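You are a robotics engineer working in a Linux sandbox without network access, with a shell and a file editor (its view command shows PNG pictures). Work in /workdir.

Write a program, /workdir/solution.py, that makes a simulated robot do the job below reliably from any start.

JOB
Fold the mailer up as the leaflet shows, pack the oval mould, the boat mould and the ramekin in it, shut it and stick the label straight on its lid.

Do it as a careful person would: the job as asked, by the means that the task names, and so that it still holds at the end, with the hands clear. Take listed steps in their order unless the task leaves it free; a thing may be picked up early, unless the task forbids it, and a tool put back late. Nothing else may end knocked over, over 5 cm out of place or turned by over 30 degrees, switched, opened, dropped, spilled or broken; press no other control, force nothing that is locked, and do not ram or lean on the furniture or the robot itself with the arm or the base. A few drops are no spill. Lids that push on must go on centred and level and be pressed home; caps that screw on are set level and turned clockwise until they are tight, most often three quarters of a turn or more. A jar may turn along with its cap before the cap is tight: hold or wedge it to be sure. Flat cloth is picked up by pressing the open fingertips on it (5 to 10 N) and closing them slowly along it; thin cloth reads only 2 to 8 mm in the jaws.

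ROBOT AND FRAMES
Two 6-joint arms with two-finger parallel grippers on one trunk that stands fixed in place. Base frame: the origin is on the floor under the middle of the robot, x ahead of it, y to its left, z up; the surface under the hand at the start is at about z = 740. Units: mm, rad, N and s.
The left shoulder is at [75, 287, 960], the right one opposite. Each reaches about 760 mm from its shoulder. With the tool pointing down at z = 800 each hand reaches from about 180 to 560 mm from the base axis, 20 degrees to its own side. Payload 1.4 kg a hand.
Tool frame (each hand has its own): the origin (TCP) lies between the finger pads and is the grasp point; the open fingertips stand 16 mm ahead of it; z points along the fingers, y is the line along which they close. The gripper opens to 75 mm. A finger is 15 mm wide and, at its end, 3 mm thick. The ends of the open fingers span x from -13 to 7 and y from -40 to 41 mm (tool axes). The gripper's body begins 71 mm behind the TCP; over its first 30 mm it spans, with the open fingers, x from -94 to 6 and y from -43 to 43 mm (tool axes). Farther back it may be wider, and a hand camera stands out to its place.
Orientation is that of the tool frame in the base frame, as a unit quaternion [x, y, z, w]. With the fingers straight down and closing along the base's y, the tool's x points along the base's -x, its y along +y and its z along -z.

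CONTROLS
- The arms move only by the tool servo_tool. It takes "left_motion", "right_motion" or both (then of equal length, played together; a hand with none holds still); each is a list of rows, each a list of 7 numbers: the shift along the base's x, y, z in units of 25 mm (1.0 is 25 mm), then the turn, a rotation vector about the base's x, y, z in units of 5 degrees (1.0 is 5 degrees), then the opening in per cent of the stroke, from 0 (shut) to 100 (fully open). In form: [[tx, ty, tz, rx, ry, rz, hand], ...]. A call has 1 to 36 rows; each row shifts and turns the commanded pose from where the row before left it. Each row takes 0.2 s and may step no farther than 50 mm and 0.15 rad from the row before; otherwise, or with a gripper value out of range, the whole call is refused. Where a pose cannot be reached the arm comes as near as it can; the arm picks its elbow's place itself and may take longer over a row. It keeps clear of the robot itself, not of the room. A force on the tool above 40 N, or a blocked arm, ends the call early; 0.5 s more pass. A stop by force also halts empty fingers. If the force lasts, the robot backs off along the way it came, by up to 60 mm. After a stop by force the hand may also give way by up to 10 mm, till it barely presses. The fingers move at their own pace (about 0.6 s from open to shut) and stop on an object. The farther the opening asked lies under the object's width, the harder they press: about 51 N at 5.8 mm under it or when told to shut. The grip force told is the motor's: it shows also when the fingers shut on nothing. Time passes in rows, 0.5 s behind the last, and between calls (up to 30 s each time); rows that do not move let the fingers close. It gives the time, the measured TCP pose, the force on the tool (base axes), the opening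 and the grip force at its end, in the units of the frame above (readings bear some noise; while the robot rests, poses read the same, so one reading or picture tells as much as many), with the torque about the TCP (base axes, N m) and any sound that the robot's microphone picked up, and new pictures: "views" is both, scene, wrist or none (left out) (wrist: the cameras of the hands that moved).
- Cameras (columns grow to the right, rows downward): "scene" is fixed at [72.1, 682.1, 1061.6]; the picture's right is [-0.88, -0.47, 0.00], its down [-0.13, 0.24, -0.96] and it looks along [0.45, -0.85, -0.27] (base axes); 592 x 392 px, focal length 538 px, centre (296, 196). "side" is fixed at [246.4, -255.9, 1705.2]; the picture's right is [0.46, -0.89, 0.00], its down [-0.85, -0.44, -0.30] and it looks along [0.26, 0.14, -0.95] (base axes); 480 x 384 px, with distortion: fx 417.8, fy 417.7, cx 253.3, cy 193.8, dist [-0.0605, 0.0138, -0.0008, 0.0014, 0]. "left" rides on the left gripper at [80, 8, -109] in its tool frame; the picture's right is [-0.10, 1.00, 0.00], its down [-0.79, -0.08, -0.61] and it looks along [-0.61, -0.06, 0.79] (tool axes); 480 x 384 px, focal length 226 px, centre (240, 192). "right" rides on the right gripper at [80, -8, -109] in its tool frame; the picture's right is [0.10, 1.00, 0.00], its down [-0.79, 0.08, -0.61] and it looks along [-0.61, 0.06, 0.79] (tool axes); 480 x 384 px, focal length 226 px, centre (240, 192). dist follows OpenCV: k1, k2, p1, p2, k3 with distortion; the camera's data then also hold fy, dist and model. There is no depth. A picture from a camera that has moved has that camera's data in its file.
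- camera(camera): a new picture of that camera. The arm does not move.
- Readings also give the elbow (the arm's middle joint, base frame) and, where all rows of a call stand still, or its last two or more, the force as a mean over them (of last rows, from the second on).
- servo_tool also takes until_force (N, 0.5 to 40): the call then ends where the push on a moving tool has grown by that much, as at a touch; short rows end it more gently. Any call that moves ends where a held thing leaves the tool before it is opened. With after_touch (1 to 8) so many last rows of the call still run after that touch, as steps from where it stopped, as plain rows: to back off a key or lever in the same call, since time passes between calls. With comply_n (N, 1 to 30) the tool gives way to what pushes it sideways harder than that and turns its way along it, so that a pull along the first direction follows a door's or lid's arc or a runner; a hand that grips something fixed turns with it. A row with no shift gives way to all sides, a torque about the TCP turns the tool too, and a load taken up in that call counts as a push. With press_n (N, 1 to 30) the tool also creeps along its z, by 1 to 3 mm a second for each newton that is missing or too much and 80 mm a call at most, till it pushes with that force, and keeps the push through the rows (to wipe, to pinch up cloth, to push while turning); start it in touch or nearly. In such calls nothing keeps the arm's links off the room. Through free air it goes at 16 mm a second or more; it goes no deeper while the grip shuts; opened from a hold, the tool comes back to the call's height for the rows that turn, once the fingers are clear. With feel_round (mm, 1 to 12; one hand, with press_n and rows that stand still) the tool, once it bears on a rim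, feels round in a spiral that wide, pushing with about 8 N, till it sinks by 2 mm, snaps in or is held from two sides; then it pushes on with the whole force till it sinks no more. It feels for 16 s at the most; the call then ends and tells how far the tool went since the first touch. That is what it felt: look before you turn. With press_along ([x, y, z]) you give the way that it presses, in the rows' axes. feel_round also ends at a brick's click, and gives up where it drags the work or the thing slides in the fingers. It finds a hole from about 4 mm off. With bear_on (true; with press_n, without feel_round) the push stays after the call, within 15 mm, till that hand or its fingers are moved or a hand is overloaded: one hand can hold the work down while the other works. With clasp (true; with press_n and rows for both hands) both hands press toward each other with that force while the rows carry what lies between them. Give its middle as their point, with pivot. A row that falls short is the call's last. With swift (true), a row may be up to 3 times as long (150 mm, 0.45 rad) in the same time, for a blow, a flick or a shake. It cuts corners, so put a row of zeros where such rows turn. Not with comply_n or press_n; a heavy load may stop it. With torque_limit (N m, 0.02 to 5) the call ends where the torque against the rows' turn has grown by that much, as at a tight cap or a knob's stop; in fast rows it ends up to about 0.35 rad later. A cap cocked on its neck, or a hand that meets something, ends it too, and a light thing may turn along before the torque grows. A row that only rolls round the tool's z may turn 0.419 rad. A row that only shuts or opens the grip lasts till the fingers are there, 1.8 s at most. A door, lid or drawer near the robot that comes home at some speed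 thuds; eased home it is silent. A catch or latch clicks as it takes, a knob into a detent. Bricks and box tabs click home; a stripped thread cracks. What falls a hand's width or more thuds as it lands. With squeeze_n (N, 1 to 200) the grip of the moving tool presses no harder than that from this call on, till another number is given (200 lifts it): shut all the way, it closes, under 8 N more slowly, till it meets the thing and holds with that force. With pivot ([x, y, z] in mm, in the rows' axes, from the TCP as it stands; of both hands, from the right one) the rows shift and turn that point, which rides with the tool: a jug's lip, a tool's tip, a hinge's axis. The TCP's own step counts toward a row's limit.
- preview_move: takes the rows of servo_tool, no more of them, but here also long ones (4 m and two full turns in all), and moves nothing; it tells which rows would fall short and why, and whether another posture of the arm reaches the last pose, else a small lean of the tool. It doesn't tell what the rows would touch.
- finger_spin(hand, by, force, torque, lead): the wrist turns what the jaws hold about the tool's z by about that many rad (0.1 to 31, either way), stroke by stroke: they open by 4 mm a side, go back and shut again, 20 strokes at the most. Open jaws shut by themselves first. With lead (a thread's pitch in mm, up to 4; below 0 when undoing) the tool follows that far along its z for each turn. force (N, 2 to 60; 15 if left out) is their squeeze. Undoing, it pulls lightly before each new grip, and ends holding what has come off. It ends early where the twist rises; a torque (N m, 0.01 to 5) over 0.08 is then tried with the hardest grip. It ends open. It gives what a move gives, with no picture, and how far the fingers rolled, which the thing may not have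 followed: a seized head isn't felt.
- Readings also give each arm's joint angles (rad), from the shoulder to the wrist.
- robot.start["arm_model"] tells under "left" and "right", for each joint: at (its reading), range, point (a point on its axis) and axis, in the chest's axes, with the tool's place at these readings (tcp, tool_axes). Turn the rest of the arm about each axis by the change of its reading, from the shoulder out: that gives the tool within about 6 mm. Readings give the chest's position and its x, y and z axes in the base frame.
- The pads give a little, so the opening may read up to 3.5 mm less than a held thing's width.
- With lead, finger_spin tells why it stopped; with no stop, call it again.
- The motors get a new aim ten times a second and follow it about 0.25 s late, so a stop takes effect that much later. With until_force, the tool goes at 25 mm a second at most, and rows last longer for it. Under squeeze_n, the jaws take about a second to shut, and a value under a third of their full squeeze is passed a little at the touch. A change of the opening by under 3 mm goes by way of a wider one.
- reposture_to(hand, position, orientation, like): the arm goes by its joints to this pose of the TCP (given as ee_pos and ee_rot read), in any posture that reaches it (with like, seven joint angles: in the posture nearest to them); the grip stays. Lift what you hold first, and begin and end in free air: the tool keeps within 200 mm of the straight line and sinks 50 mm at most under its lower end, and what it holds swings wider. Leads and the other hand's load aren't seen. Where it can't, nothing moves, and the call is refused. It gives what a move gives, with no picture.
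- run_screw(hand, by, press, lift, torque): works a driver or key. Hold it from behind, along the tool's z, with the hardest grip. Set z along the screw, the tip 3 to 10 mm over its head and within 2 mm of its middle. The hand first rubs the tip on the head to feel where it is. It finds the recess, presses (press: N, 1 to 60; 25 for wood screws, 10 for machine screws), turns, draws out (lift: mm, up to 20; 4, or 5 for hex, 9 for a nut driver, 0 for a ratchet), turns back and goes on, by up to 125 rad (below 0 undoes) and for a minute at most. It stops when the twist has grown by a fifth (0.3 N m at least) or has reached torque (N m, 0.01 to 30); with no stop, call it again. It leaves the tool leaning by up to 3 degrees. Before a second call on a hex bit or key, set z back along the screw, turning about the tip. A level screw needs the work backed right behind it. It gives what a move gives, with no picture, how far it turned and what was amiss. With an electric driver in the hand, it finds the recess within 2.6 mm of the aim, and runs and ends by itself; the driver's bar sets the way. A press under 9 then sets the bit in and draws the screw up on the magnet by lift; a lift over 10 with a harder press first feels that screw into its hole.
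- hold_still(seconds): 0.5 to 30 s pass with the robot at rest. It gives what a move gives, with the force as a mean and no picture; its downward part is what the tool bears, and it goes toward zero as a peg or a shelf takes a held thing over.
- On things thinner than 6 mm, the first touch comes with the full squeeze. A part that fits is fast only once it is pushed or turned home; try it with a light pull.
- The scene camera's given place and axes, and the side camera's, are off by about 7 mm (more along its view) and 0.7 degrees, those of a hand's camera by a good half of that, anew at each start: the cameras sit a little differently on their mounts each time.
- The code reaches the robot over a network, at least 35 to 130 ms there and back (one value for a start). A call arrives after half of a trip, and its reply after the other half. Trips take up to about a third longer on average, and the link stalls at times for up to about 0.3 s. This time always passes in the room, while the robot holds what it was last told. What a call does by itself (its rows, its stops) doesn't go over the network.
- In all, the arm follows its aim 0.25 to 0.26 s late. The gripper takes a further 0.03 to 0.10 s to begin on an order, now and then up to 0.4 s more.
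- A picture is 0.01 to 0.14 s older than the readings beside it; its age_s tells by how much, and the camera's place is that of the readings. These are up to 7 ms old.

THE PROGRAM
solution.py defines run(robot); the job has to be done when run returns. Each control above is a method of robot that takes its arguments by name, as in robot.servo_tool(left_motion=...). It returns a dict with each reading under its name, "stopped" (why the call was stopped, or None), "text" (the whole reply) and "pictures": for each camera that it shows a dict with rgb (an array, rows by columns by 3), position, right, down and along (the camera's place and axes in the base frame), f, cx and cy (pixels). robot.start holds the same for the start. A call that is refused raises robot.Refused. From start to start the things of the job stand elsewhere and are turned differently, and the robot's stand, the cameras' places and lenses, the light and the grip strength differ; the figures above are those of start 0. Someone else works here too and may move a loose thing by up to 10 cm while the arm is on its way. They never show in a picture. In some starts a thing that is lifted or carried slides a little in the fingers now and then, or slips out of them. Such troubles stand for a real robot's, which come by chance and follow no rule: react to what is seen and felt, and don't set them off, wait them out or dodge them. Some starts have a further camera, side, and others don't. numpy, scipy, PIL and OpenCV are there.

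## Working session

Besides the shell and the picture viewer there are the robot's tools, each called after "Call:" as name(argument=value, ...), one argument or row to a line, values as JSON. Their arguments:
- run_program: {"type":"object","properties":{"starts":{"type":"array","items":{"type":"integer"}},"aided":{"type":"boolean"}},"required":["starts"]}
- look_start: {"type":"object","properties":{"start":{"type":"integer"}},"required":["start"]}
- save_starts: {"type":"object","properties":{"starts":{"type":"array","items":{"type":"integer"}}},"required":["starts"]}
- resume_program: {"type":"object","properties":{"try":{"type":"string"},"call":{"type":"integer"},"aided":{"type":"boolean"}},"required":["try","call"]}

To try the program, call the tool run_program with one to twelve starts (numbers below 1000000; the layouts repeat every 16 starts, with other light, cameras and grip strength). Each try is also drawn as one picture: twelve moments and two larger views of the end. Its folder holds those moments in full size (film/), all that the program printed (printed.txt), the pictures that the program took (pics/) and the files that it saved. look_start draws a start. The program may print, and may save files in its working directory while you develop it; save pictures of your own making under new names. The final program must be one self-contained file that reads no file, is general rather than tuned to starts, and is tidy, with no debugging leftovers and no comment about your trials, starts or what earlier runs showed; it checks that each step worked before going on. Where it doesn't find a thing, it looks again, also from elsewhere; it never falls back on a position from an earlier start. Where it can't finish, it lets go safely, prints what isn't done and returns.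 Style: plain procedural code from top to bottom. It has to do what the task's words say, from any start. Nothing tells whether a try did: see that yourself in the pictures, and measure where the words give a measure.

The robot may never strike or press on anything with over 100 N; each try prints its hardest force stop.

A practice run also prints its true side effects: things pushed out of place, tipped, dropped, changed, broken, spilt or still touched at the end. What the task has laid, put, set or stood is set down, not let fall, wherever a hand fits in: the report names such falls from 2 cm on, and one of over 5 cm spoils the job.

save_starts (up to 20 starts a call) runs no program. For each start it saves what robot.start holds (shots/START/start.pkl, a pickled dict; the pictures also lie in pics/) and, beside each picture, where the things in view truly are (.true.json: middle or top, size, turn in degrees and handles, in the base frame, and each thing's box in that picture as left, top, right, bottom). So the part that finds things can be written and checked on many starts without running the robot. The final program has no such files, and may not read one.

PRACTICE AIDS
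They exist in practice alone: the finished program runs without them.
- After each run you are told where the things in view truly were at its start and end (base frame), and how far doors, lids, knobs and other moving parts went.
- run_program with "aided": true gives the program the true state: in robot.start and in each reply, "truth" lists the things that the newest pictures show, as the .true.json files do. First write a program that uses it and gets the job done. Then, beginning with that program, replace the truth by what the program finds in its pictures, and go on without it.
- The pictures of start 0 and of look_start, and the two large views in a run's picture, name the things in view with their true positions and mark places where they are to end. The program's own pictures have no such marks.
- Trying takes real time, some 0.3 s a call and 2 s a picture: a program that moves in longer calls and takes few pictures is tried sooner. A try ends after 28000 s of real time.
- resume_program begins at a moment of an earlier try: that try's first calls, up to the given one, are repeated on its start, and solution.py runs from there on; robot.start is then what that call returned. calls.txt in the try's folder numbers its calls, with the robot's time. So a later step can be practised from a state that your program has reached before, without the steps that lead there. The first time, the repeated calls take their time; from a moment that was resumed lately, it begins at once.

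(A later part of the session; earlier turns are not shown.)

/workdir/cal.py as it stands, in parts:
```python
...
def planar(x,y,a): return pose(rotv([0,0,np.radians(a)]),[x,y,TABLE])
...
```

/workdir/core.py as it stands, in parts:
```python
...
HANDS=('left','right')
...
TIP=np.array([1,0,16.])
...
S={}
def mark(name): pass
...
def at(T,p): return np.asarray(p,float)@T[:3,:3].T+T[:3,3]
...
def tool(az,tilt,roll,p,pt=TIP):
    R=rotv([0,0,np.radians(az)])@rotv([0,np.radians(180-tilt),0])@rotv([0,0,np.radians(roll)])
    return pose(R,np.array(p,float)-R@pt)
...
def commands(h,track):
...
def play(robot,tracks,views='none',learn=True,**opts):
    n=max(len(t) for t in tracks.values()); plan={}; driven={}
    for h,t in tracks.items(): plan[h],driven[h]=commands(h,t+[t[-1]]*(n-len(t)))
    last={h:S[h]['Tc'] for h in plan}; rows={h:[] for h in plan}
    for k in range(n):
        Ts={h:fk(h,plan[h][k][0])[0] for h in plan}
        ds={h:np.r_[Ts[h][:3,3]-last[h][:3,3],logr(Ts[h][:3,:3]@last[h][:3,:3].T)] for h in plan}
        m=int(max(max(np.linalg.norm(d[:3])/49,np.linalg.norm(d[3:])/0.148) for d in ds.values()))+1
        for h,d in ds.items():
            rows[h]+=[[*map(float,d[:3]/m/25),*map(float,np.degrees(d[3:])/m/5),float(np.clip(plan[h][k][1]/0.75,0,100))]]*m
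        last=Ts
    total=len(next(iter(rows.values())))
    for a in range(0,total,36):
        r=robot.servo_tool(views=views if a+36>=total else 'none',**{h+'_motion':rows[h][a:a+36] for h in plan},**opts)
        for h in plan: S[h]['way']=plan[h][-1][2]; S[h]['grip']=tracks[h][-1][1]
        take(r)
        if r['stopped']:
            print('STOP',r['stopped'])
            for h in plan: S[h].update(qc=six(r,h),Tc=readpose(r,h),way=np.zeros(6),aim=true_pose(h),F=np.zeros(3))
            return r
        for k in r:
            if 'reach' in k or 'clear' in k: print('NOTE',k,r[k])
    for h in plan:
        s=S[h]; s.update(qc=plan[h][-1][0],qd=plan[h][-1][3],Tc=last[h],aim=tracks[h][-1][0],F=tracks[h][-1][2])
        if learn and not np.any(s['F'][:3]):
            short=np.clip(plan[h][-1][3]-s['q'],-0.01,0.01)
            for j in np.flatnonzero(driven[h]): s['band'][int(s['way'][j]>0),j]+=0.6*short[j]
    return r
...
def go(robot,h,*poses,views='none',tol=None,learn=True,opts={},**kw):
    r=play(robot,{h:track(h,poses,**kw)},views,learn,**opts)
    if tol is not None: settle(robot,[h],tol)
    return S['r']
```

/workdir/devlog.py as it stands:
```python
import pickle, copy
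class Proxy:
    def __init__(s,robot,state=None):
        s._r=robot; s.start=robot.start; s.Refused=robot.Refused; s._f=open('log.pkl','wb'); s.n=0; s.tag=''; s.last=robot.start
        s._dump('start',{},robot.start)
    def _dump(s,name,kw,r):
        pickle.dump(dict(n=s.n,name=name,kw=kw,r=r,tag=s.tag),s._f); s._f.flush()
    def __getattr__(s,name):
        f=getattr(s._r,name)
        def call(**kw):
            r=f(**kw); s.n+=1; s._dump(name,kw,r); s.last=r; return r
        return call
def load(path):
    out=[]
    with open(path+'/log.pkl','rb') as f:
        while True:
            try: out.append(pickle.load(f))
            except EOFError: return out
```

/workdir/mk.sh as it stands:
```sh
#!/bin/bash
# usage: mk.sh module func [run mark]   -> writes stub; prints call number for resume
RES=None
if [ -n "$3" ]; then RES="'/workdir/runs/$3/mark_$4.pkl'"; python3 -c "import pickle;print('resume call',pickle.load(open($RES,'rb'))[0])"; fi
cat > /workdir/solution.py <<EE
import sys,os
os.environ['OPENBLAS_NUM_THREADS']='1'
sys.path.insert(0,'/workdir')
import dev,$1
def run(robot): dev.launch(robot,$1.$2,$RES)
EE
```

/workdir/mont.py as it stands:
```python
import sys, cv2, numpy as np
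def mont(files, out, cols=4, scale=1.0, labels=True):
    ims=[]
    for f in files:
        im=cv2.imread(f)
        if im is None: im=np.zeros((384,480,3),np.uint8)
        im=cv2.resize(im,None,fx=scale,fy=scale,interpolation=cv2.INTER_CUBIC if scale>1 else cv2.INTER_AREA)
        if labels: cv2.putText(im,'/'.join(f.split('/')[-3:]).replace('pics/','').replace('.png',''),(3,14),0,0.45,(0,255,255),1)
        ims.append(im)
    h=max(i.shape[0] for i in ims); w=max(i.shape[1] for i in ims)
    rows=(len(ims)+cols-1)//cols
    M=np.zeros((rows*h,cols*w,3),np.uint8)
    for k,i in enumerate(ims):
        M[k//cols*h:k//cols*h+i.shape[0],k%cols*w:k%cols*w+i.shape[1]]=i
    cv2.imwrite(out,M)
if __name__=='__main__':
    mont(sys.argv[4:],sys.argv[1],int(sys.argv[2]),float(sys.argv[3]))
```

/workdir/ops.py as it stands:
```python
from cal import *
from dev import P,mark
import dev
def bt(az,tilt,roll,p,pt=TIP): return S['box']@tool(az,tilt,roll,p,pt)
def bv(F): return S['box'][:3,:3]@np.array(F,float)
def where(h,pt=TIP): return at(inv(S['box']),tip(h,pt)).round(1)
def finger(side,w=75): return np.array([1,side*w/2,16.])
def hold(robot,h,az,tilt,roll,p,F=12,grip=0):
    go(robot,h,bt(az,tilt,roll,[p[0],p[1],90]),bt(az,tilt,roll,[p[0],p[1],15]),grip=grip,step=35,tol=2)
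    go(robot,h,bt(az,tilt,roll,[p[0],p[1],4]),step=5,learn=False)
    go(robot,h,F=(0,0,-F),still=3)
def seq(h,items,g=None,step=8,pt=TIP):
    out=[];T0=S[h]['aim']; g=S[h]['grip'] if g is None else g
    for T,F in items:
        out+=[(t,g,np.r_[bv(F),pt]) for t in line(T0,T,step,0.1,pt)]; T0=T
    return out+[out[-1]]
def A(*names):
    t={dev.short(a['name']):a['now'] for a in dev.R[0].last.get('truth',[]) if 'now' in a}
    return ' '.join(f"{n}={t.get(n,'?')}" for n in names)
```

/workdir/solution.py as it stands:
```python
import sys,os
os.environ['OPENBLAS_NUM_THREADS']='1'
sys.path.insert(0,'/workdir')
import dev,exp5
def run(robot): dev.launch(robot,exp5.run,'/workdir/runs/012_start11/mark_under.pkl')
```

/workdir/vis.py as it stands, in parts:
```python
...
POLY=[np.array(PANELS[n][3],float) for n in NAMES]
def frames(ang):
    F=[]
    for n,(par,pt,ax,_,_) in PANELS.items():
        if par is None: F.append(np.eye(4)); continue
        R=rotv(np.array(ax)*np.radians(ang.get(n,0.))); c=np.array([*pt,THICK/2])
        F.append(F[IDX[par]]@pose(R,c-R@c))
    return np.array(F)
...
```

Call:
resume_program(
  try="012_start11",
  call=45,
  aided=true,
)

```text
start 11: the program ran to its end; ended at 146 s after 23 calls; force stops 3, the hardest at 40 N; side effects: sb label feed is still touched; sb label is still touched; picture: runs/013_start11/film.png
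truly, at the start (base frame, mm): mailer middle [427.0, -25.0, 741.0], turned -90.0 degrees; oval mould middle [450.0, -374.0, 749.0], turned -26.0 degrees; mailer inside top [431.0, -25.0, 743.0], turned -90.0 degrees; boat mould middle [470.0, 304.0, 748.0], turned 167.0 degrees; ramekin middle [577.0, 300.0, 751.0], turned 129.0 degrees; label middle [524.0, -355.0, 815.0], turned -90.0 degrees; mailer right front ear middle [348.0, -132.0, 741.0], turned to -0.0 degrees (shut 90.0, open 0.0); mailer left front ear middle [348.0, 83.0, 741.0], turned to -0.0 degrees (shut 90.0, open 0.0); mailer right wall top middle [427.0, -174.0, 741.0], turned to -0.0 degrees (shut 90.0, open 0.0); mailer right outer wall middle [427.0, -142.0, 741.0], turned to -0.0 degrees (shut 90.0, open 0.0); mailer right inner wall middle [427.0, -206.0, 741.0], turned to -0.0 degrees (shut 90.0, open 0.0); mailer left wall top middle [427.0, 125.0, 741.0], turned to -0.0 degrees (shut 90.0, open 0.0); mailer left outer wall middle [427.0, 93.0, 741.0], turned to -0.0 degrees (shut 90.0, open 0.0); mailer left inner wall middle [427.0, 157.0, 741.0], turned to -0.0 degrees (shut 90.0, open 0.0); mailer front wall middle [347.0, -24.0, 741.0], turned to -0.0 degrees (shut 90.0, open 0.0); mailer right back ear middle [506.0, -132.0, 741.0], turned to 0.0 degrees (shut 90.0, open 0.0)
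truly, at the end (base frame, mm): mailer middle [430.0, 21.0, 741.0], turned -91.0 degrees; oval mould middle [450.0, -374.0, 749.0], turned -26.0 degrees; mailer inside top [434.0, 21.0, 743.0], turned -91.0 degrees; boat mould middle [470.0, 304.0, 748.0], turned 167.0 degrees; ramekin middle [577.0, 300.0, 751.0], turned 129.0 degrees; label middle [525.0, -257.0, 834.0], turned -87.0 degrees; mailer right inner wall middle [426.0, -159.0, 751.0], turned to 5.4 degrees (shut 90.0, open 0.0); mailer right wall top middle [427.0, -129.0, 745.0], turned to 3.9 degrees (shut 90.0, open 0.0); mailer front wall middle [350.0, 23.0, 742.0], turned to 0.0 degrees (shut 90.0, open 0.0); mailer right outer wall middle [428.0, -96.0, 743.0], turned to 3.1 degrees (shut 90.0, open 0.0); mailer back wall middle [511.0, 19.0, 742.0], turned to 0.0 degrees (shut 90.0, open 0.0); mailer right front ear middle [349.0, -85.0, 742.0], turned to 0.0 degrees (shut 90.0, open 0.0); mailer right back ear middle [507.0, -88.0, 742.0], turned to 0.0 degrees (shut 90.0, open 0.0); mailer left outer wall middle [433.0, 139.0, 742.0], turned to 0.1 degrees (shut 90.0, open 0.0); mailer left front ear middle [354.0, 130.0, 742.0], turned to 0.2 degrees (shut 90.0, open 0.0); mailer left back ear middle [512.0, 127.0, 742.0], turned to 0.2 degrees (shut 90.0, open 0.0)
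truly, parts that move: mailer right front ear turns from 90 (shut) to 0 (open) degrees: -0 at the start, -0 to -0 on the way, 0 at the end; mailer left front ear turns from 90 (shut) to 0 (open) degrees: -0 at the start, -0 to 0.3 on the way, 0.2 at the end; mailer right wall top turns from 90 (shut) to 0 (open) degrees: -0 at the start, -0 to 12.1 on the way, 3.9 at the end; mailer right outer wall turns from 90 (shut) to 0 (open) degrees: -0 at the start, -0 to 16.3 on the way, 3.1 at the end; mailer right inner wall turns from 90 (shut) to 0 (open) degrees: -0 at the start, -0 to 12.7 on the way, 5.4 at the end; mailer left wall top turns from 90 (shut) to 0 (open) degrees: -0 at the start, -0 to -0 on the way, 0 at the end; mailer left outer wall turns from 90 (shut) to 0 (open) degrees: -0 at the start, -0 to 0.3 on the way, 0.1 at the end; mailer left inner wall turns from 90 (shut) to 0 (open) degrees: -0 at the start, -0 to -0 on the way, -0 at the end
```

```bash
cd /workdir && cat runs/013_start11/out.txt
```

```text
46 rel Router=2.6 Rtop=3.7 Rinner=5.2
47 STOP stopped in row 4 (right hand): the arm was blocked (forearm on something outside); the commanded pose is now the measured one
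48 rel Router=2.6 Rtop=3.7 Rinner=5.2
49 in [  11.5 -218.5   32.3] Router=2.6 Rtop=3.7 Rinner=5.2
50 STOP stopped in row 3 (right hand): the force on the tool passed its limit at 40 N (the readings are from after the stop); the commanded pose is now the measured one
50 arc 50 [  14.2 -212.8   33.6] Router=2.5 Rtop=3.7 Rinner=5.2 [-2.3, 1.5, 0.5]
51   rel Router=2.5 Rtop=3.7 Rinner=5.2 [-22.0, -11.0, 27.9]
52 arc 70 [  24.3 -166.9   25.3] Router=4.9 Rtop=5.4 Rinner=6.7 [7.7, -16.7, 3.9]
53   rel Router=6.7 Rtop=5.3 Rinner=6.7 [-17.7, 0.6, 28.0]
54 arc 90 [  26.4 -159.9   22.6] Router=4.6 Rtop=4.9 Rinner=6.2 [3.7, -18.7, 4.0]
55   rel Router=5.7 Rtop=4.7 Rinner=6.0 [-12.8, 1.6, 21.1]
56 arc 110 [  26.8 -149.2   21.3] Router=3.3 Rtop=4.1 Rinner=5.5 [-6.5, -20.4, 16.2]
57   rel Router=3.1 Rtop=3.9 Rinner=5.4 [-10.9, -1.2, 14.9]
58 STOP stopped in row 10 (right hand): the force on the tool passed its limit at 40 N (the readings are from after the stop); the commanded pose is now the measured one
58 arc 125 [  24.1 -144.3   22.5] Router=4.6 Rtop=4.3 Rinner=5.7 [0.2, 4.2, -0.8]
59   rel Router=3.1 Rtop=3.9 Rinner=5.3 [-9.8, -2.3, 14.7]
60 wait Rinner=5 Rtop=4 Router=3 @[429.0, 12.0, 741.0] -1 t0
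61 wait Rinner=5 Rtop=4 Router=3 @[429.0, 12.0, 741.0] -1 t0
62 wait Rinner=5 Rtop=4 Router=3 @[429.0, 12.0, 741.0] -1 t0
63 wait Rinner=5 Rtop=4 Router=3 @[429.0, 12.0, 741.0] -1 t0
64 STOP stopped in row 10 (right hand): the force on the tool passed its limit at 40 N (the readings are from after the stop); the commanded pose is now the measured one
64 arc 125 [  23.3 -136.2   21.2] Router=3.5 Rtop=4.1 Rinner=5.5
65 held Rinner=6 Rtop=4 Router=3 @[431.0, 20.0, 741.0] -1 t0
66   rel Router=3.5 Rtop=3.9 Rinner=5.4
67 wait Rinner=5 Rtop=4 Router=3 @[430.0, 21.0, 741.0] -1 t0
68 wait Rinner=5 Rtop=4 Router=3 @[430.0, 21.0, 741.0] -1 t0
68 MARK up
68 END real 95 cpu 2 sim 145.8
```

```bash
cd /workdir && python3 - <<'E'
import json,glob
names=set()
for s in range(16):
    d={}
    for f in glob.glob(f'shots/{s}/**/*.true.json',recursive=True):
        j=json.load(open(f)); j=j if isinstance(j,list) else j.get('things',j)
        for t in j: d.setdefault(t['name'],[]).append(t); names.add(t['name'])
    g=lambda n:(f"{d[n][0]['centre'][0]:.0f},{d[n][0]['centre'][1]:.0f},{d[n][0].get('yaw',0):.0f}" if n in d else '-').ljust(15)
    cups=[t['centre'] for n in d if 'cup' in n for t in d[n]]
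    print(str(s).ljust(2),g('mailer'),g('label'),g('label feeder'),g('oval mould'),g('boat mould'),g('ramekin'),(min(c[0] for c in cups)-64,min(c[1] for c in cups)) if cups else '')
print([n for n in names if not n.startswith('mailer')])
E
python3 mont.py /tmp/m.png 4 0.8 shots/{1,2,3,5,7,9,10,13}/pics/000_side.png 2>/dev/null; ls shots/*/pics/000_side.png
```

```text
0  385,-49,-116    522,-366,-82    -               408,-349,83     366,231,139     589,131,111     
1  446,-3,-92      591,-348,-102   -               504,-376,-16    445,265,95      641,185,122     
2  351,76,-111     483,-357,-72    -               383,-329,-145   555,209,-34     365,321,77      (254.0, 400.0)
3  403,-59,-123    503,-471,-82    -               344,-502,21     375,155,-144    597,59,32       
4  435,0,-70       568,-385,-93    -               453,-289,83     370,246,138     561,153,-17     
5  389,-88,-85     509,-400,-118   -               327,-413,-169   542,178,101     571,95,87       (254.0, 300.0)
6  393,-22,-92     503,-381,-74    -               298,-469,-139   447,225,81      594,95,-46      (254.0, 300.0)
7  430,-10,-94     545,-293,-79    -               424,-350,65     415,253,-109    595,158,-118    
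8  275,-117,-90    448,-364,-71    -               281,-426,-66    511,170,128     419,116,-2      (204.0, 300.0)
9  419,-167,-55    581,-469,-108   -               400,-396,-60    394,113,-74     522,109,-141    
10 479,9,-100      553,-331,-79    -               430,-268,3      490,304,-69     614,239,30      (354.0, 400.0)
11 427,-25,-90     524,-355,-90    -               450,-374,-26    470,304,167     577,300,129     
12 437,12,-60      516,-356,-82    -               419,-245,-64    356,181,27      585,287,-96     
13 347,46,-83      470,-311,-69    -               323,-254,2      601,220,-169    408,311,-78     (254.0, 400.0)
14 436,-7,-84      542,-271,-78    -               444,-297,-34    524,210,-6      393,255,132     
15 325,-41,-57     450,-294,-83    495,-289,-83    366,-331,49     436,140,-15     321,251,89      
['oval mould', 'ramekin', 'boat mould', 'plain silver cup', 'fluted gold cup', 'label', 'label feeder']
shots/0/pics/000_side.png
shots/1/pics/000_side.png
shots/10/pics/000_side.png
shots/11/pics/000_side.png
shots/12/pics/000_side.png
shots/13/pics/000_side.png
shots/14/pics/000_side.png
shots/15/pics/000_side.png
shots/2/pics/000_side.png
shots/3/pics/000_side.png
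shots/4/pics/000_side.png
shots/5/pics/000_side.png
shots/6/pics/000_side.png
shots/7/pics/000_side.png
shots/8/pics/000_side.png
shots/9/pics/000_side.png
```

```bash
cd /workdir
python3 mont.py /tmp/m.png 4 0.85 shots/{1,2,3,5,7,8,9,10,12,13,14,15}/pics/000_side.png
```

```text
(no output)
```

View /tmp/m.png

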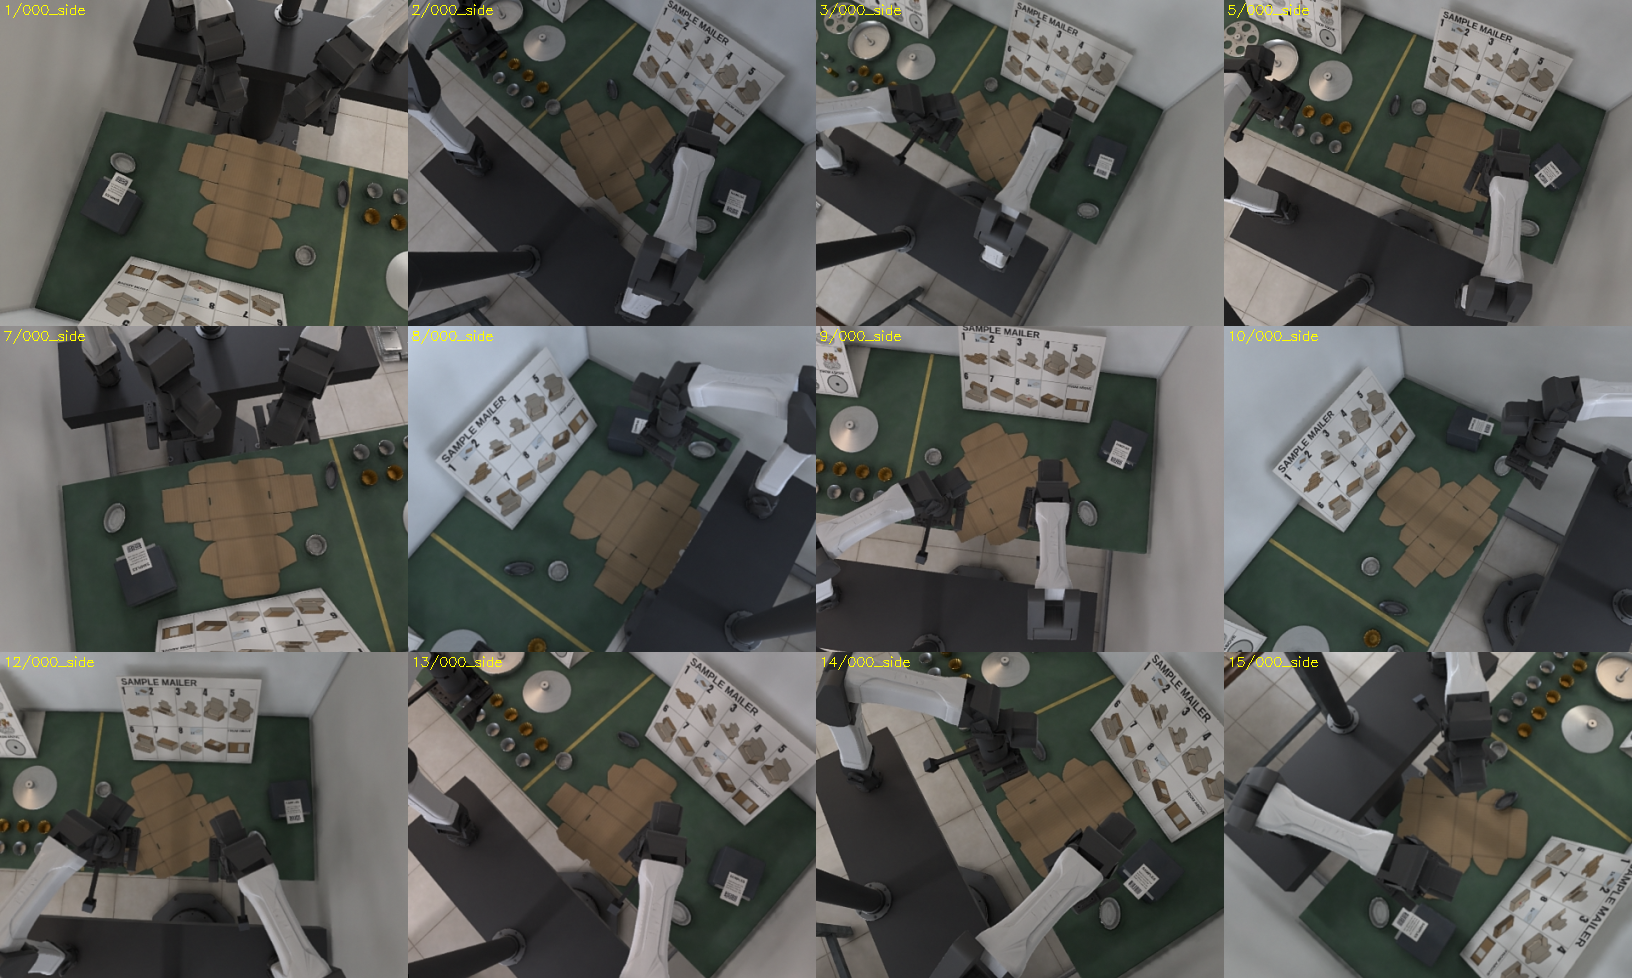

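```bash
cd /workdir && cat > viz.py <<'E'
"""dev only: renderer and clearance checks"""
from cal import *
from scipy.spatial import ConvexHull,cKDTree
CUBE=np.array([[a,b,c] for a in(-1,1) for b in(-1,1) for c in(-1,1)],float)
def cyl(a,b,r):
    a=np.array(a,float);b=np.array(b,float);d=(b-a)/np.linalg.norm(b-a);u=np.cross(d,[0.3,0.5,0.81]);u/=np.linalg.norm(u);v=np.cross(d,u)
    c=np.array([np.cos(t)*u+np.sin(t)*v for t in np.arange(10)*np.pi/5])*r
    return np.r_[a+c,b+c]
def boxp(x0,x1,y0,y1,z0,z1): return np.array([[x,y,z] for x in(x0,x1) for y in(y0,y1) for z in(z0,z1)],float)
SEC=[(16,-3.5,5.5,3),(-3,-18,5,6),(-22,-35.5,5,12.2),(-42,-62,5,21.3),(-52,-94,5,24),(-61,-94,5,26.6)]
def hand_parts(w,s=1):
    out={}
    for sg,n in((1,'f+'),(-1,'f-')):
        for k,(a,b) in enumerate(zip(SEC,SEC[1:])):
            out[n+str(k)]=np.array([[x,sg*(w/2+y),z] for z,x0,x1,t in(a,b) for x,y in((x0,0),(x1,0),(x1,t),(x0,t*0.5))],float)
    out['body']=boxp(-94,6,-46,46,-101,-61); out['wrist']=cyl([-44,0,-101],[-44,0,-195],30)
    out['cam']=CUBE*15+[88,8*s,-118]; out['stalk']=cyl([-20,0,-118],[80,8*s,-118],5)
    return out
def arm_parts(h,T,w,q=None):
    if q is None: q,e=ik(h,T)
    _,P,A=fk(h,q); out={k:at(T,v) for k,v in hand_parts(w,SIDE[h]).items()}
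    out['j5']=cyl(P[4]-A[4]*30,P[4]+A[4]*62,32); out['l4']=cyl(P[3],P[4]+A[4]*45,28); out['j4']=cyl(P[3]-A[3]*38,P[3]+A[3]*38,32)
    out['fore']=cyl(P[2]+(P[3]-P[2])*0.1,P[3],34); out['upper']=cyl(P[1],P[2],38)
    return out
def card_parts(B,ang):
    F=frames(ang); return {n:at(B@F[i],np.r_[np.c_[POLY[i],np.zeros(len(POLY[i]))],np.c_[POLY[i],np.full(len(POLY[i]),3.)]]) for i,n in enumerate(NAMES)}
def cloud(V,gap=3.0):
    H=ConvexHull(V,qhull_options='QJ'); out=[]
    for a,b,c in V[H.simplices]:
        n=int(max(np.linalg.norm(b-a),np.linalg.norm(c-a),np.linalg.norm(c-b))/gap)+1; i,j=np.triu_indices(n+1); u=i/n; v=(j-i)/n
        out.append(a+np.outer(u,b-a)+np.outer(v,c-a))
    return np.concatenate(out)
def gap(U,V):
    """distance between two convex point sets (negative: overlap), by separating directions"""
    v=U.mean(0)-V.mean(0); best=-1e9
    for i in range(60):
        n=np.linalg.norm(v)
        if n<1e-3: break
        w=U[(U@v).argmin()]-V[(V@v).argmax()]; best=max(best,w@v/n)
        if n-best<0.2: return best
        d=w-v; v=v+d*np.clip(-(v@d)/(d@d+1e-12),0,1)
    if best>0: return best
    E=np.r_[ConvexHull(U,qhull_options='QJ').equations[:,:3],-ConvexHull(V,qhull_options='QJ').equations[:,:3],DIRS]
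    return max(best,((V@E.T).min(0)-(U@E.T).max(0)).max())
DIRS=np.random.default_rng(0).normal(size=(400,3)); DIRS/=np.linalg.norm(DIRS,axis=1)[:,None]
def gaps(A_,B_,lim=12):
    out={}
    for a,U in A_.items():
        for b,V in B_.items():
            if np.any(U.min(0)-V.max(0)>lim) or np.any(V.min(0)-U.max(0)>lim): continue
            g=gap(U,V); k=(a[:2] if a[0]=='f' and a[1] in '+-' else a,b[:2] if b[0]=='f' and b[1] in '+-' else b)
            if g<lim: out[k]=min(out.get(k,99),g)
    return ' '.join(f'{a}/{b}={g:.0f}' for (a,b),g in sorted(out.items(),key=lambda x:x[1]))
def render(groups,target,az,el,scale=1.0,size=(400,330)):
    W,H=size; d=-np.array([np.cos(np.radians(el))*np.cos(np.radians(az)),np.cos(np.radians(el))*np.sin(np.radians(az)),np.sin(np.radians(el))])
    r=np.array([-np.sin(np.radians(az)),np.cos(np.radians(az)),0]); R=np.column_stack([r,np.cross(d,r),d])
    img=np.full((H,W,3),235,np.uint8); Z=np.full((H,W),1e9); ID=np.zeros((H,W),int); k=0
    for parts,col in groups:
        for n,V in parts.items():
            k+=n[-1] not in '1234' or n[0]!='f'; Q=(V-target)@R*scale+[W/2,H/2,0]; hull=ConvexHull(Q,qhull_options='QJ')
            for s,e in zip(hull.simplices,hull.equations):
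                if e[2]>-0.02: continue
                m=np.zeros((H,W),np.uint8); cv2.fillConvexPoly(m,np.int32(np.round(Q[s,:2])),1); y,x=np.nonzero(m)
                z=np.clip(-(e[0]*x+e[1]*y+e[3])/e[2],Q[s,2].min(),Q[s,2].max()); ok=z<Z[y,x]; y,x=y[ok],x[ok]; Z[y,x]=z[ok]; ID[y,x]=k
                img[y,x]=np.clip(np.array(col)*(0.65+0.45*(e[:3]@[-0.35,-0.55,-0.75])),0,255)
    img[1:,1:][(ID[1:,1:]!=ID[:-1,1:])|(ID[1:,1:]!=ID[1:,:-1])]//=2
    return img
def scene(B,ang,hands,edge=None,views=((180,20),(-90,10),(180,89)),scale=0.8,label='',only=None,size=(400,330)):
    edge=B[0,3]-90 if edge is None else edge
    g=[({'t':boxp(edge,900,-600,600,715,740)},(110,150,100)),(card_parts(B,ang),(110,170,220))]
    for h,(T,w,*q) in hands.items():
        p=arm_parts(h,T,w,*q); g.append(({k:v for k,v in p.items() if k not in('upper','fore')},(230,170,150) if h=='left' else (150,150,230)))
    im=np.hstack([render(g,B[:3,3]+[10,0,80],a,e,scale,size) for a,e in views]); cv2.putText(im,label,(4,14),0,0.45,(0,0,0),1)
    return im
def check(B,ang,hands,lim=10):
    p={h:arm_parts(h,*v) for h,v in hands.items()}; out=[]
    for h,v in hands.items():
        q,e=ik(h,v[0]); m=np.degrees(np.minimum(q-LO,HI-q))
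        out.append(f"{h[0]}: q={np.degrees(q).round().astype(int)}"+(f' UNREACH {e:.0f}' if e>1 else '')+' '+gaps(p[h],card_parts(B,ang),lim)+' '+gaps({k:v for k,v in p[h].items() if k[0]!='f' or k=='fore'},{'table':boxp(200,900,-600,600,715,740),'stand':boxp(-100,130,-450,450,850,920)},20))
    if len(p)==2: out.append('LR: '+gaps(p['left'],p['right'],30))
    return ' | '.join(out)
def sym(**k):
    out={}
    for n,v in k.items():
        if n in IDX: out[n]=v
        else: out[n+'L']=out[n+'R']=v
    return out
E
cat > /tmp/t.py <<'E'
import sys; sys.path.insert(0,'/workdir')
from viz import *
B=planar(400,0,0); S['box']=B
bt=lambda *a:B@tool(*a)
a=sym(front=90,back=90,fear=90,bear=90,outer=60)
hands={'left':(bt(-45,30,0,[-15,20,3]),0),'right':(bt(90,20,90,[0,-150,40]),75)}
print(check(B,a,hands))
cv2.imwrite('/tmp/m.png',scene(B,a,hands))
# reach map: which leans are possible at the box centre for the right hand
for x in (270,330,400,450):
  print('x',x)
  for lx in (-60,-45,-30,-15,0,15,30,45):
    row=''
    for ly in (-60,-45,-30,-15,0,15,30,45):
        t=np.hypot(lx,ly); az=np.degrees(np.arctan2(-ly,-lx))
        T=tool(az,t,az-40,[x,0,760]); q,e=ik('right',T); row+=' ok' if e<1 else '  .'
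    print(str(lx).rjust(4),row)
E
python3 /tmp/t.py
```

```text
l: q=[ 40  35 117  -2  88  -4] f-/front=-7 f+/base=-2 f-/base=-2 body/lid=2 body/front=7 f+/front=8 upper/stand=15 | r: q=[ 13  38 101  37  71  14] f+/wingR=-5 f+/innerR=1 f+/outerR=1 f+/topR=1 body/wingR=7 upper/stand=14 | LR: 
x 270
 -60   .  . ok ok ok ok ok  .
 -45   . ok ok ok ok ok ok  .
 -30   . ok ok ok ok ok ok  .
 -15  ok ok ok ok ok ok ok  .
   0  ok ok ok ok ok ok ok  .
  15  ok ok ok ok ok ok  .  .
  30  ok ok ok ok ok  .  .  .
  45  ok ok ok ok  .  .  .  .
x 330
 -60   .  . ok ok ok ok ok  .
 -45   . ok ok ok ok ok ok  .
 -30  ok ok ok ok ok ok ok  .
 -15  ok ok ok ok ok ok ok  .
   0  ok ok ok ok ok ok  .  .
  15  ok ok ok ok ok  .  .  .
  30  ok ok ok ok  .  .  .  .
  45  ok ok  .  .  .  .  .  .
x 400
 -60   .  . ok ok ok ok ok  .
 -45   . ok ok ok ok ok ok  .
 -30  ok ok ok ok ok ok ok  .
 -15  ok ok ok ok ok ok  .  .
   0  ok ok ok ok ok  .  .  .
  15  ok ok ok ok  .  .  .  .
  30  ok ok  .  .  .  .  .  .
  45   .  .  .  .  .  .  .  .
x 450
 -60   . ok ok ok ok ok ok  .
 -45  ok ok ok ok ok ok ok  .
 -30  ok ok ok ok ok ok  .  .
 -15  ok ok ok ok ok ok  .  .
   0  ok ok ok ok  .  .  .  .
  15  ok ok ok  .  .  .  .  .
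  30   .  .  .  .  .  .  .  .
  45   .  .  .  .  .  .  .  .
```

View /tmp/m.png

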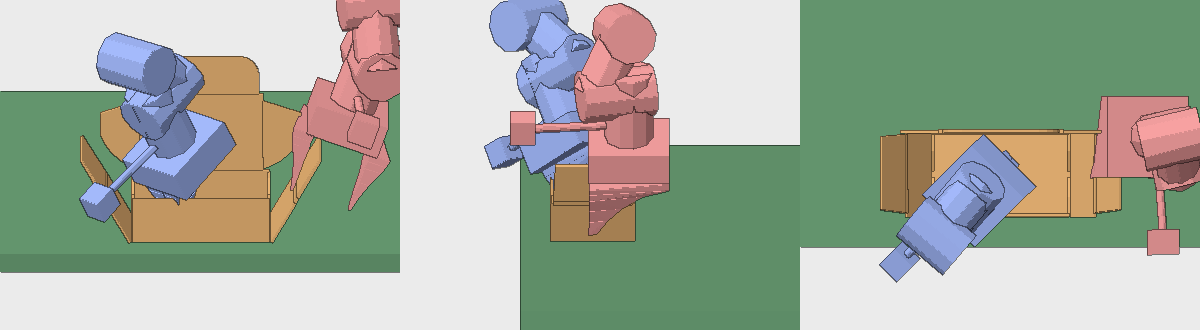

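```bash
cd /workdir && cat > exp5.py <<'E'
from ops import *
def run(robot):
    h='right'; pt=np.array([1,-37.5,16.]); R=('Router','Rtop','Rinner')
    T=lambda y,z,tilt=35:bt(90,tilt,90,[-25,y,z],pt)
    def arc(a,r=45,f=2):
        a=np.radians(a); return T(-88.2-r*np.cos(a)-1.5*np.sin(a),1.5+r*np.sin(a)-1.5*np.cos(a)),(0,f*np.sin(a),f*np.cos(a))
    play(robot,{h:seq(h,[(T(-205,30),(0,0,0))],step=10,pt=pt)}); print('rel',A(*R))
    pt=TIP; go(robot,h,grip=0,still=4); print('closed',where(h),A(*R))
    play(robot,{h:seq(h,[(T(-225,40),(0,0,0)),(T(-222,8),(0,0,0))],step=10,pt=pt)}); print('rel',A(*R))
    play(robot,{h:seq(h,[arc(3,110,0),arc(25,100,1),arc(35,70,1),arc(40,45,1)],step=8)}); print('in',where(h),A(*R))
    for top,lo in ((50,40),(70,30),(90,40),(105,55),(120,70)):
        play(robot,{h:seq(h,[arc(a) for a in np.linspace(lo,top,5)],step=8)},views='scene'); print('arc',top,where(h),A(*R),S['r']['right_ft_force'],where('left'))
        play(robot,{h:seq(h,[(arc(a)[0],(0,0,0)) for a in np.linspace(top,max(15,top-55),3)],step=12)}); print('  rel',A(*R),S['r']['right_ft_force'])
    for i in range(3): robot.hold_still(seconds=5); P('wait')
    play(robot,{h:seq(h,[arc(a) for a in np.linspace(70,120,5)],step=8)}); print('arc',top,where(h),A(*R))
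    robot.hold_still(seconds=10); P('held')
    play(robot,{h:seq(h,[(arc(a)[0],(0,0,0)) for a in np.linspace(top,65,3)],step=12)}); print('  rel',A(*R))
    for i in range(2): robot.hold_still(seconds=5); P('wait')
    mark('up')
E
python3 - <<'E'
s=open('/workdir/core.py').read()
s=s.replace("            for h in plan: S[h].update(qc=six","            for h in HANDS: S[h].update(qc=six")
open('/workdir/core.py','w').write(s)
E
python3 -c "
import devlog
L=devlog.load('/workdir/runs/013_start11')
for e in L[1:7]: print(e['r']['stopped'],e['r']['left_ft_force'],e['r']['left_ee_pos'])"
```

```text
None [-2.2, 1.6, 13.5] [426.4, 14.3, 753.2]
stopped in row 4 (right hand): the arm was blocked (forearm on something outside); the commanded pose is now the measured one [-1.0, -0.6, 4.3] [426.9, 11.7, 754.3]
None [1.2, -0.5, 0.6] [427.1, 11.6, 754.6]
None [0.7, 0.1, 0.1] [427.1, 11.6, 754.6]
stopped in row 3 (right hand): the force on the tool passed its limit at 40 N (the readings are from after the stop); the commanded pose is now the measured one [-0.1, 0.5, 2.6] [426.7, 11.2, 754.7]
None [0.0, 0.0, 0.6] [426.9, 11.0, 754.6]
```

Call:
resume_program(
  try="012_start11",
  call=45,
  aided=true,
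)

```text
start 11: the program ran to its end; ended at 141 s after 22 calls; force stops 0; side effects: sb box is still touched; picture: runs/014_start11/film.png
truly, at the start (base frame, mm): mailer middle [427.0, -25.0, 741.0], turned -90.0 degrees; oval mould middle [450.0, -374.0, 749.0], turned -26.0 degrees; mailer inside top [431.0, -25.0, 743.0], turned -90.0 degrees; boat mould middle [470.0, 304.0, 748.0], turned 167.0 degrees; ramekin middle [577.0, 300.0, 751.0], turned 129.0 degrees; label middle [524.0, -355.0, 815.0], turned -90.0 degrees; mailer right front ear middle [348.0, -132.0, 741.0], turned to -0.0 degrees (shut 90.0, open 0.0); mailer left front ear middle [348.0, 83.0, 741.0], turned to -0.0 degrees (shut 90.0, open 0.0); mailer right wall top middle [427.0, -174.0, 741.0], turned to -0.0 degrees (shut 90.0, open 0.0); mailer right outer wall middle [427.0, -142.0, 741.0], turned to -0.0 degrees (shut 90.0, open 0.0); mailer right inner wall middle [427.0, -206.0, 741.0], turned to -0.0 degrees (shut 90.0, open 0.0); mailer left wall top middle [427.0, 125.0, 741.0], turned to -0.0 degrees (shut 90.0, open 0.0); mailer left outer wall middle [427.0, 93.0, 741.0], turned to -0.0 degrees (shut 90.0, open 0.0); mailer left inner wall middle [427.0, 157.0, 741.0], turned to -0.0 degrees (shut 90.0, open 0.0); mailer front wall middle [347.0, -24.0, 741.0], turned to -0.0 degrees (shut 90.0, open 0.0); mailer right back ear middle [506.0, -132.0, 741.0], turned to 0.0 degrees (shut 90.0, open 0.0)
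truly, at the end (base frame, mm): mailer middle [427.0, -23.0, 741.0], turned -90.0 degrees; oval mould middle [450.0, -374.0, 749.0], turned -26.0 degrees; mailer inside top [431.0, -23.0, 743.0], turned -90.0 degrees; boat mould middle [470.0, 304.0, 748.0], turned 167.0 degrees; ramekin middle [577.0, 300.0, 751.0], turned 129.0 degrees; label middle [524.0, -355.0, 815.0], turned -90.0 degrees; mailer right wall top middle [427.0, -135.0, 798.0], turned to 9.1 degrees (shut 90.0, open 0.0); mailer right outer wall middle [427.0, -123.0, 768.0], turned to 66.7 degrees (shut 90.0, open 0.0); mailer right inner wall middle [427.0, -141.0, 829.0], turned to 3.9 degrees (shut 90.0, open 0.0); mailer right front ear middle [348.0, -130.0, 742.0], turned to 0.0 degrees (shut 90.0, open 0.0); mailer front wall middle [347.0, -23.0, 742.0], turned to 0.0 degrees (shut 90.0, open 0.0); mailer back wall middle [508.0, -23.0, 741.0], turned to 0.0 degrees (shut 90.0, open 0.0); mailer left outer wall middle [428.0, 95.0, 742.0], turned to 0.0 degrees (shut 90.0, open 0.0); mailer left front ear middle [349.0, 85.0, 742.0], turned to 0.0 degrees (shut 90.0, open 0.0); mailer left back ear middle [507.0, 84.0, 742.0], turned to 0.0 degrees (shut 90.0, open 0.0); mailer right back ear middle [506.0, -131.0, 742.0], turned to 0.0 degrees (shut 90.0, open 0.0)
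truly, parts that move: mailer right front ear turns from 90 (shut) to 0 (open) degrees: -0 at the start, -0 to -0 on the way, 0 at the end; mailer left front ear turns from 90 (shut) to 0 (open) degrees: -0 at the start, -0 to -0 on the way, 0 at the end; mailer right wall top turns from 90 (shut) to 0 (open) degrees: -0 at the start, -0 to 40.2 on the way, 9.1 at the end; mailer right outer wall turns from 90 (shut) to 0 (open) degrees: -0 at the start, -0 to 115.5 on the way, 66.7 at the end; mailer right inner wall turns from 90 (shut) to 0 (open) degrees: -0 at the start, -0.2 to 18.3 on the way, 3.9 at the end; mailer left wall top turns from 90 (shut) to 0 (open) degrees: -0 at the start, -0 to -0 on the way, -0 at the end; mailer left outer wall turns from 90 (shut) to 0 (open) degrees: -0 at the start, -0 to -0 on the way, 0 at the end; mailer left inner wall turns from 90 (shut) to 0 (open) degrees: -0 at the start, -0 to -0 on the way, -0 at the end
```

```bash
cd /workdir && cat runs/014_start11/out.txt
```

```text
46 rel Router=1.6 Rtop=3.1 Rinner=4.7
47 closed [ -24.9 -174.6   52.1] Router=1.6 Rtop=3.1 Rinner=4.7
48 rel Router=1.6 Rtop=3.1 Rinner=4.7
49 in [ -23.4 -142.9   29.9] Router=25.1 Rtop=37.1 Rinner=11.8
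50 arc 50 [ -23.7 -136.    40.2] Router=37.3 Rtop=29.8 Rinner=7.1 [-1.9, -8.5, 0.9] [-2.1 23.2  1.8]
51   rel Router=18.0 Rtop=40.2 Rinner=18.3 [1.1, -1.6, 4.9]
52 arc 70 [ -24.2 -105.8   47.4] Router=70.1 Rtop=18.4 Rinner=6.8 [-0.9, -1.9, -3.1] [-2.5 23.5  1.7]
53   rel Router=31.6 Rtop=29.0 Rinner=12.2 [-1.6, -0.5, 2.5]
54 arc 90 [-20.1 -89.2  48.1] Router=89.1 Rtop=18.2 Rinner=6.7 [-0.1, -2.8, -3.8] [-2.5 23.5  1.7]
55   rel Router=47.9 Rtop=19.1 Rinner=6.9 [0.9, 0.6, 3.6]
56 arc 105 [-21.2 -77.2  46.6] Router=103.4 Rtop=18.0 Rinner=6.6 [-5.7, -3.1, 2.0] [-2.5 23.5  1.7]
57   rel Router=53.4 Rtop=17.7 Rinner=6.4 [0.4, 0.4, 2.5]
58 arc 120 [-21.2 -68.2  44. ] Router=113.4 Rtop=4.7 Rinner=0.0 [-6.3, -4.5, 3.1] [-2.7 23.6  1.6]
59   rel Router=66.0 Rtop=13.2 Rinner=3.9 [-0.4, 0.4, 4.4]
60 wait Rtop=13 Router=65 Rinner=4 @[427.0, -23.0, 741.0] 0 t0
61 wait Rtop=13 Router=65 Rinner=4 @[427.0, -23.0, 741.0] 0 t0
62 wait Rtop=13 Router=64 Rinner=4 @[427.0, -23.0, 741.0] 0 t0
63 arc 120 [-23.1 -67.5  45.2] Router=113.6 Rtop=4.3 Rinner=-0.0
64 held Router=116 @[427.0, -23.0, 741.0] 0 t0
65   rel Router=66.7 Rtop=9.1 Rinner=3.9
66 wait Rtop=9 Router=67 Rinner=4 @[427.0, -23.0, 741.0] 0 t0
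67 wait Rtop=9 Router=67 Rinner=4 @[427.0, -23.0, 741.0] 0 t0
67 MARK up
67 END real 73 cpu 2 sim 141.0
```

```bash
cd /workdir
cat > exp5.py <<'E'
from ops import *
def run(robot):
    h='right'
    for name,az,tilt,roll,g,pt,N,x,y,R in (('flap',12,42,8,75,np.array([5,-37.5,16.]),4,222,-72,('back','lid','flap')),('wing',12,42,8,75,np.array([5,-37.5,16.]),4,170,-125,('back','lid','Rwing')),('ear',90,6,90,75,np.array([1,-37.5,16.]),4,75,-131,('back','Rbear'))):
        T=lambda y,z:bt(az,tilt,roll,[x,y,z],pt)
        go(robot,h,T(y-12,60),T(y-12,10),grip=g,tol=1.5); P(name,where(h,pt),where(h,pt*[1,-1,1]))
        play(robot,{h:seq(h,[(T(y-12,-1),(0,0,-2))],step=4,pt=pt)}); print('down',where(h,pt))
        play(robot,{h:seq(h,[(T(y+2,-1),(0,0,-2)),(T(y+2,-1),(0,N,-2))],step=4,pt=pt)},views='wrist'); print('in',where(h,pt),S['r']['right_ft_force'])
        for z in (2,4,6,8,10,13,16,20,25,30):
            play(robot,{h:seq(h,[(T(y+2,z),(0,N,0))],step=2,pt=pt)}); print('up',z,where(h,pt),A(*R))
        play(robot,{h:seq(h,[(T(y-15,30),(0,0,0)),(T(y-15,60),(0,0,0))],pt=pt)}); print('rel',A(*R))
E
./mk.sh exp5 run 009_start11 hold; python3 -c "
from viz import *
print(tool(12,42,8,[0,0,0]).round(2),tool(12,42,16,[0,0,0]).round(2))
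B=planar(437,-34,-2)
for x,y in((222,-72),(170,-125)): print(check(B,{},{'right':(B@tool(12,42,8,[x,y-3,0],np.array([5,-37.5,16.])),75),'left':(B@tool(-45,25,0,[0,20,3]),0)}))"
```

```text
resume call 27
[[-0.75 -0.1   0.65 -9.72]
 [-0.02  0.99  0.14 -2.21]
 [-0.66  0.09 -0.74 12.55]
 [ 0.    0.    0.    1.  ]] [[-0.76  0.    0.65 -9.72]
 [ 0.12  0.98  0.14 -2.35]
 [-0.64  0.18 -0.74 12.53]
 [ 0.    0.    0.    1.  ]]
r: q=[21 68 58 13 98 16] f+/flap=0 f+/lid=2 f-/flap=2 f-/lid=7 upper/stand=3 | l: q=[39 48 90 17 87 -7] f+/base=-2 f-/base=-2 upper/stand=9 | LR: 
r: q=[18 53 88 -3 95 14] f+/lid=1 f-/wingR=3 upper/stand=7 | l: q=[39 48 90 17 87 -7] f+/base=-2 f-/base=-2 upper/stand=9 | LR: 
```

Call:
resume_program(
  try="009_start11",
  call=27,
  aided=true,
)

```text
start 11: the program ran to its end; ended at 109 s after 51 calls; force stops 0; side effects: sb box is still touched; picture: runs/015_start11/film.png
truly, at the start (base frame, mm): mailer middle [427.0, -25.0, 741.0], turned -90.0 degrees; oval mould middle [450.0, -374.0, 749.0], turned -26.0 degrees; mailer inside top [431.0, -25.0, 743.0], turned -90.0 degrees; boat mould middle [470.0, 304.0, 748.0], turned 167.0 degrees; ramekin middle [577.0, 300.0, 751.0], turned 129.0 degrees; label middle [524.0, -355.0, 815.0], turned -90.0 degrees; mailer right front ear middle [348.0, -132.0, 741.0], turned to -0.0 degrees (shut 90.0, open 0.0); mailer left front ear middle [348.0, 83.0, 741.0], turned to -0.0 degrees (shut 90.0, open 0.0); mailer right wall top middle [427.0, -174.0, 741.0], turned to -0.0 degrees (shut 90.0, open 0.0); mailer right outer wall middle [427.0, -142.0, 741.0], turned to -0.0 degrees (shut 90.0, open 0.0); mailer right inner wall middle [427.0, -206.0, 741.0], turned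 to -0.0 degrees (shut 90.0, open 0.0); mailer left wall top middle [427.0, 125.0, 741.0], turned to -0.0 degrees (shut 90.0, open 0.0); mailer left outer wall middle [427.0, 93.0, 741.0], turned to -0.0 degrees (shut 90.0, open 0.0); mailer left inner wall middle [427.0, 157.0, 741.0], turned to -0.0 degrees (shut 90.0, open 0.0); mailer front wall middle [347.0, -24.0, 741.0], turned to -0.0 degrees (shut 90.0, open 0.0); mailer right back ear middle [506.0, -132.0, 741.0], turned to 0.0 degrees (shut 90.0, open 0.0)
truly, at the end (base frame, mm): mailer middle [428.0, -23.0, 741.0], turned -88.0 degrees; oval mould middle [450.0, -374.0, 749.0], turned -26.0 degrees; mailer inside top [432.0, -23.0, 743.0], turned -88.0 degrees; boat mould middle [470.0, 304.0, 748.0], turned 167.0 degrees; ramekin middle [577.0, 300.0, 751.0], turned 129.0 degrees; label middle [524.0, -355.0, 815.0], turned -90.0 degrees; mailer front wall middle [348.0, -26.0, 742.0], turned to 0.0 degrees (shut 90.0, open 0.0); mailer right back ear middle [511.0, -128.0, 742.0], turned to 0.0 degrees (shut 90.0, open 0.0); mailer back wall middle [509.0, -21.0, 741.0], turned to 0.0 degrees (shut 90.0, open 0.0); mailer left outer wall middle [425.0, 94.0, 742.0], turned to 0.1 degrees (shut 90.0, open 0.0); mailer left front ear middle [346.0, 82.0, 742.0], turned to 0.0 degrees (shut 90.0, open 0.0); mailer right outer wall middle [432.0, -141.0, 741.0], turned to 0.0 degrees (shut 90.0, open 0.0); mailer left back ear middle [504.0, 87.0, 742.0], turned to 0.1 degrees (shut 90.0, open 0.0); mailer right wall top middle [433.0, -173.0, 742.0], turned to -0.0 degrees (shut 90.0, open 0.0); mailer right lid wing middle [591.0, -116.0, 742.0], turned to 0.1 degrees (shut 90.0, open 0.0); mailer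 left wall top middle [424.0, 127.0, 742.0], turned to -0.0 degrees (shut 90.0, open 0.0)
truly, parts that move: mailer right front ear turns from 90 (shut) to 0 (open) degrees: -0 at the start, -0 to -0 on the way, 0 at the end; mailer left front ear turns from 90 (shut) to 0 (open) degrees: -0 at the start, -0 to 0.1 on the way, 0 at the end; mailer right wall top turns from 90 (shut) to 0 (open) degrees: -0 at the start, -0 to -0 on the way, -0 at the end; mailer right outer wall turns from 90 (shut) to 0 (open) degrees: -0 at the start, -0 to -0 on the way, 0 at the end; mailer right inner wall turns from 90 (shut) to 0 (open) degrees: -0 at the start, -0 to -0 on the way, -0 at the end; mailer left wall top turns from 90 (shut) to 0 (open) degrees: -0 at the start, -0 to -0 on the way, -0 at the end; mailer left outer wall turns from 90 (shut) to 0 (open) degrees: -0 at the start, -0 to 0.1 on the way, 0.1 at the end; mailer left inner wall turns from 90 (shut) to 0 (open) degrees: -0 at the start, -0 to -0 on the way, -0 at the end
```

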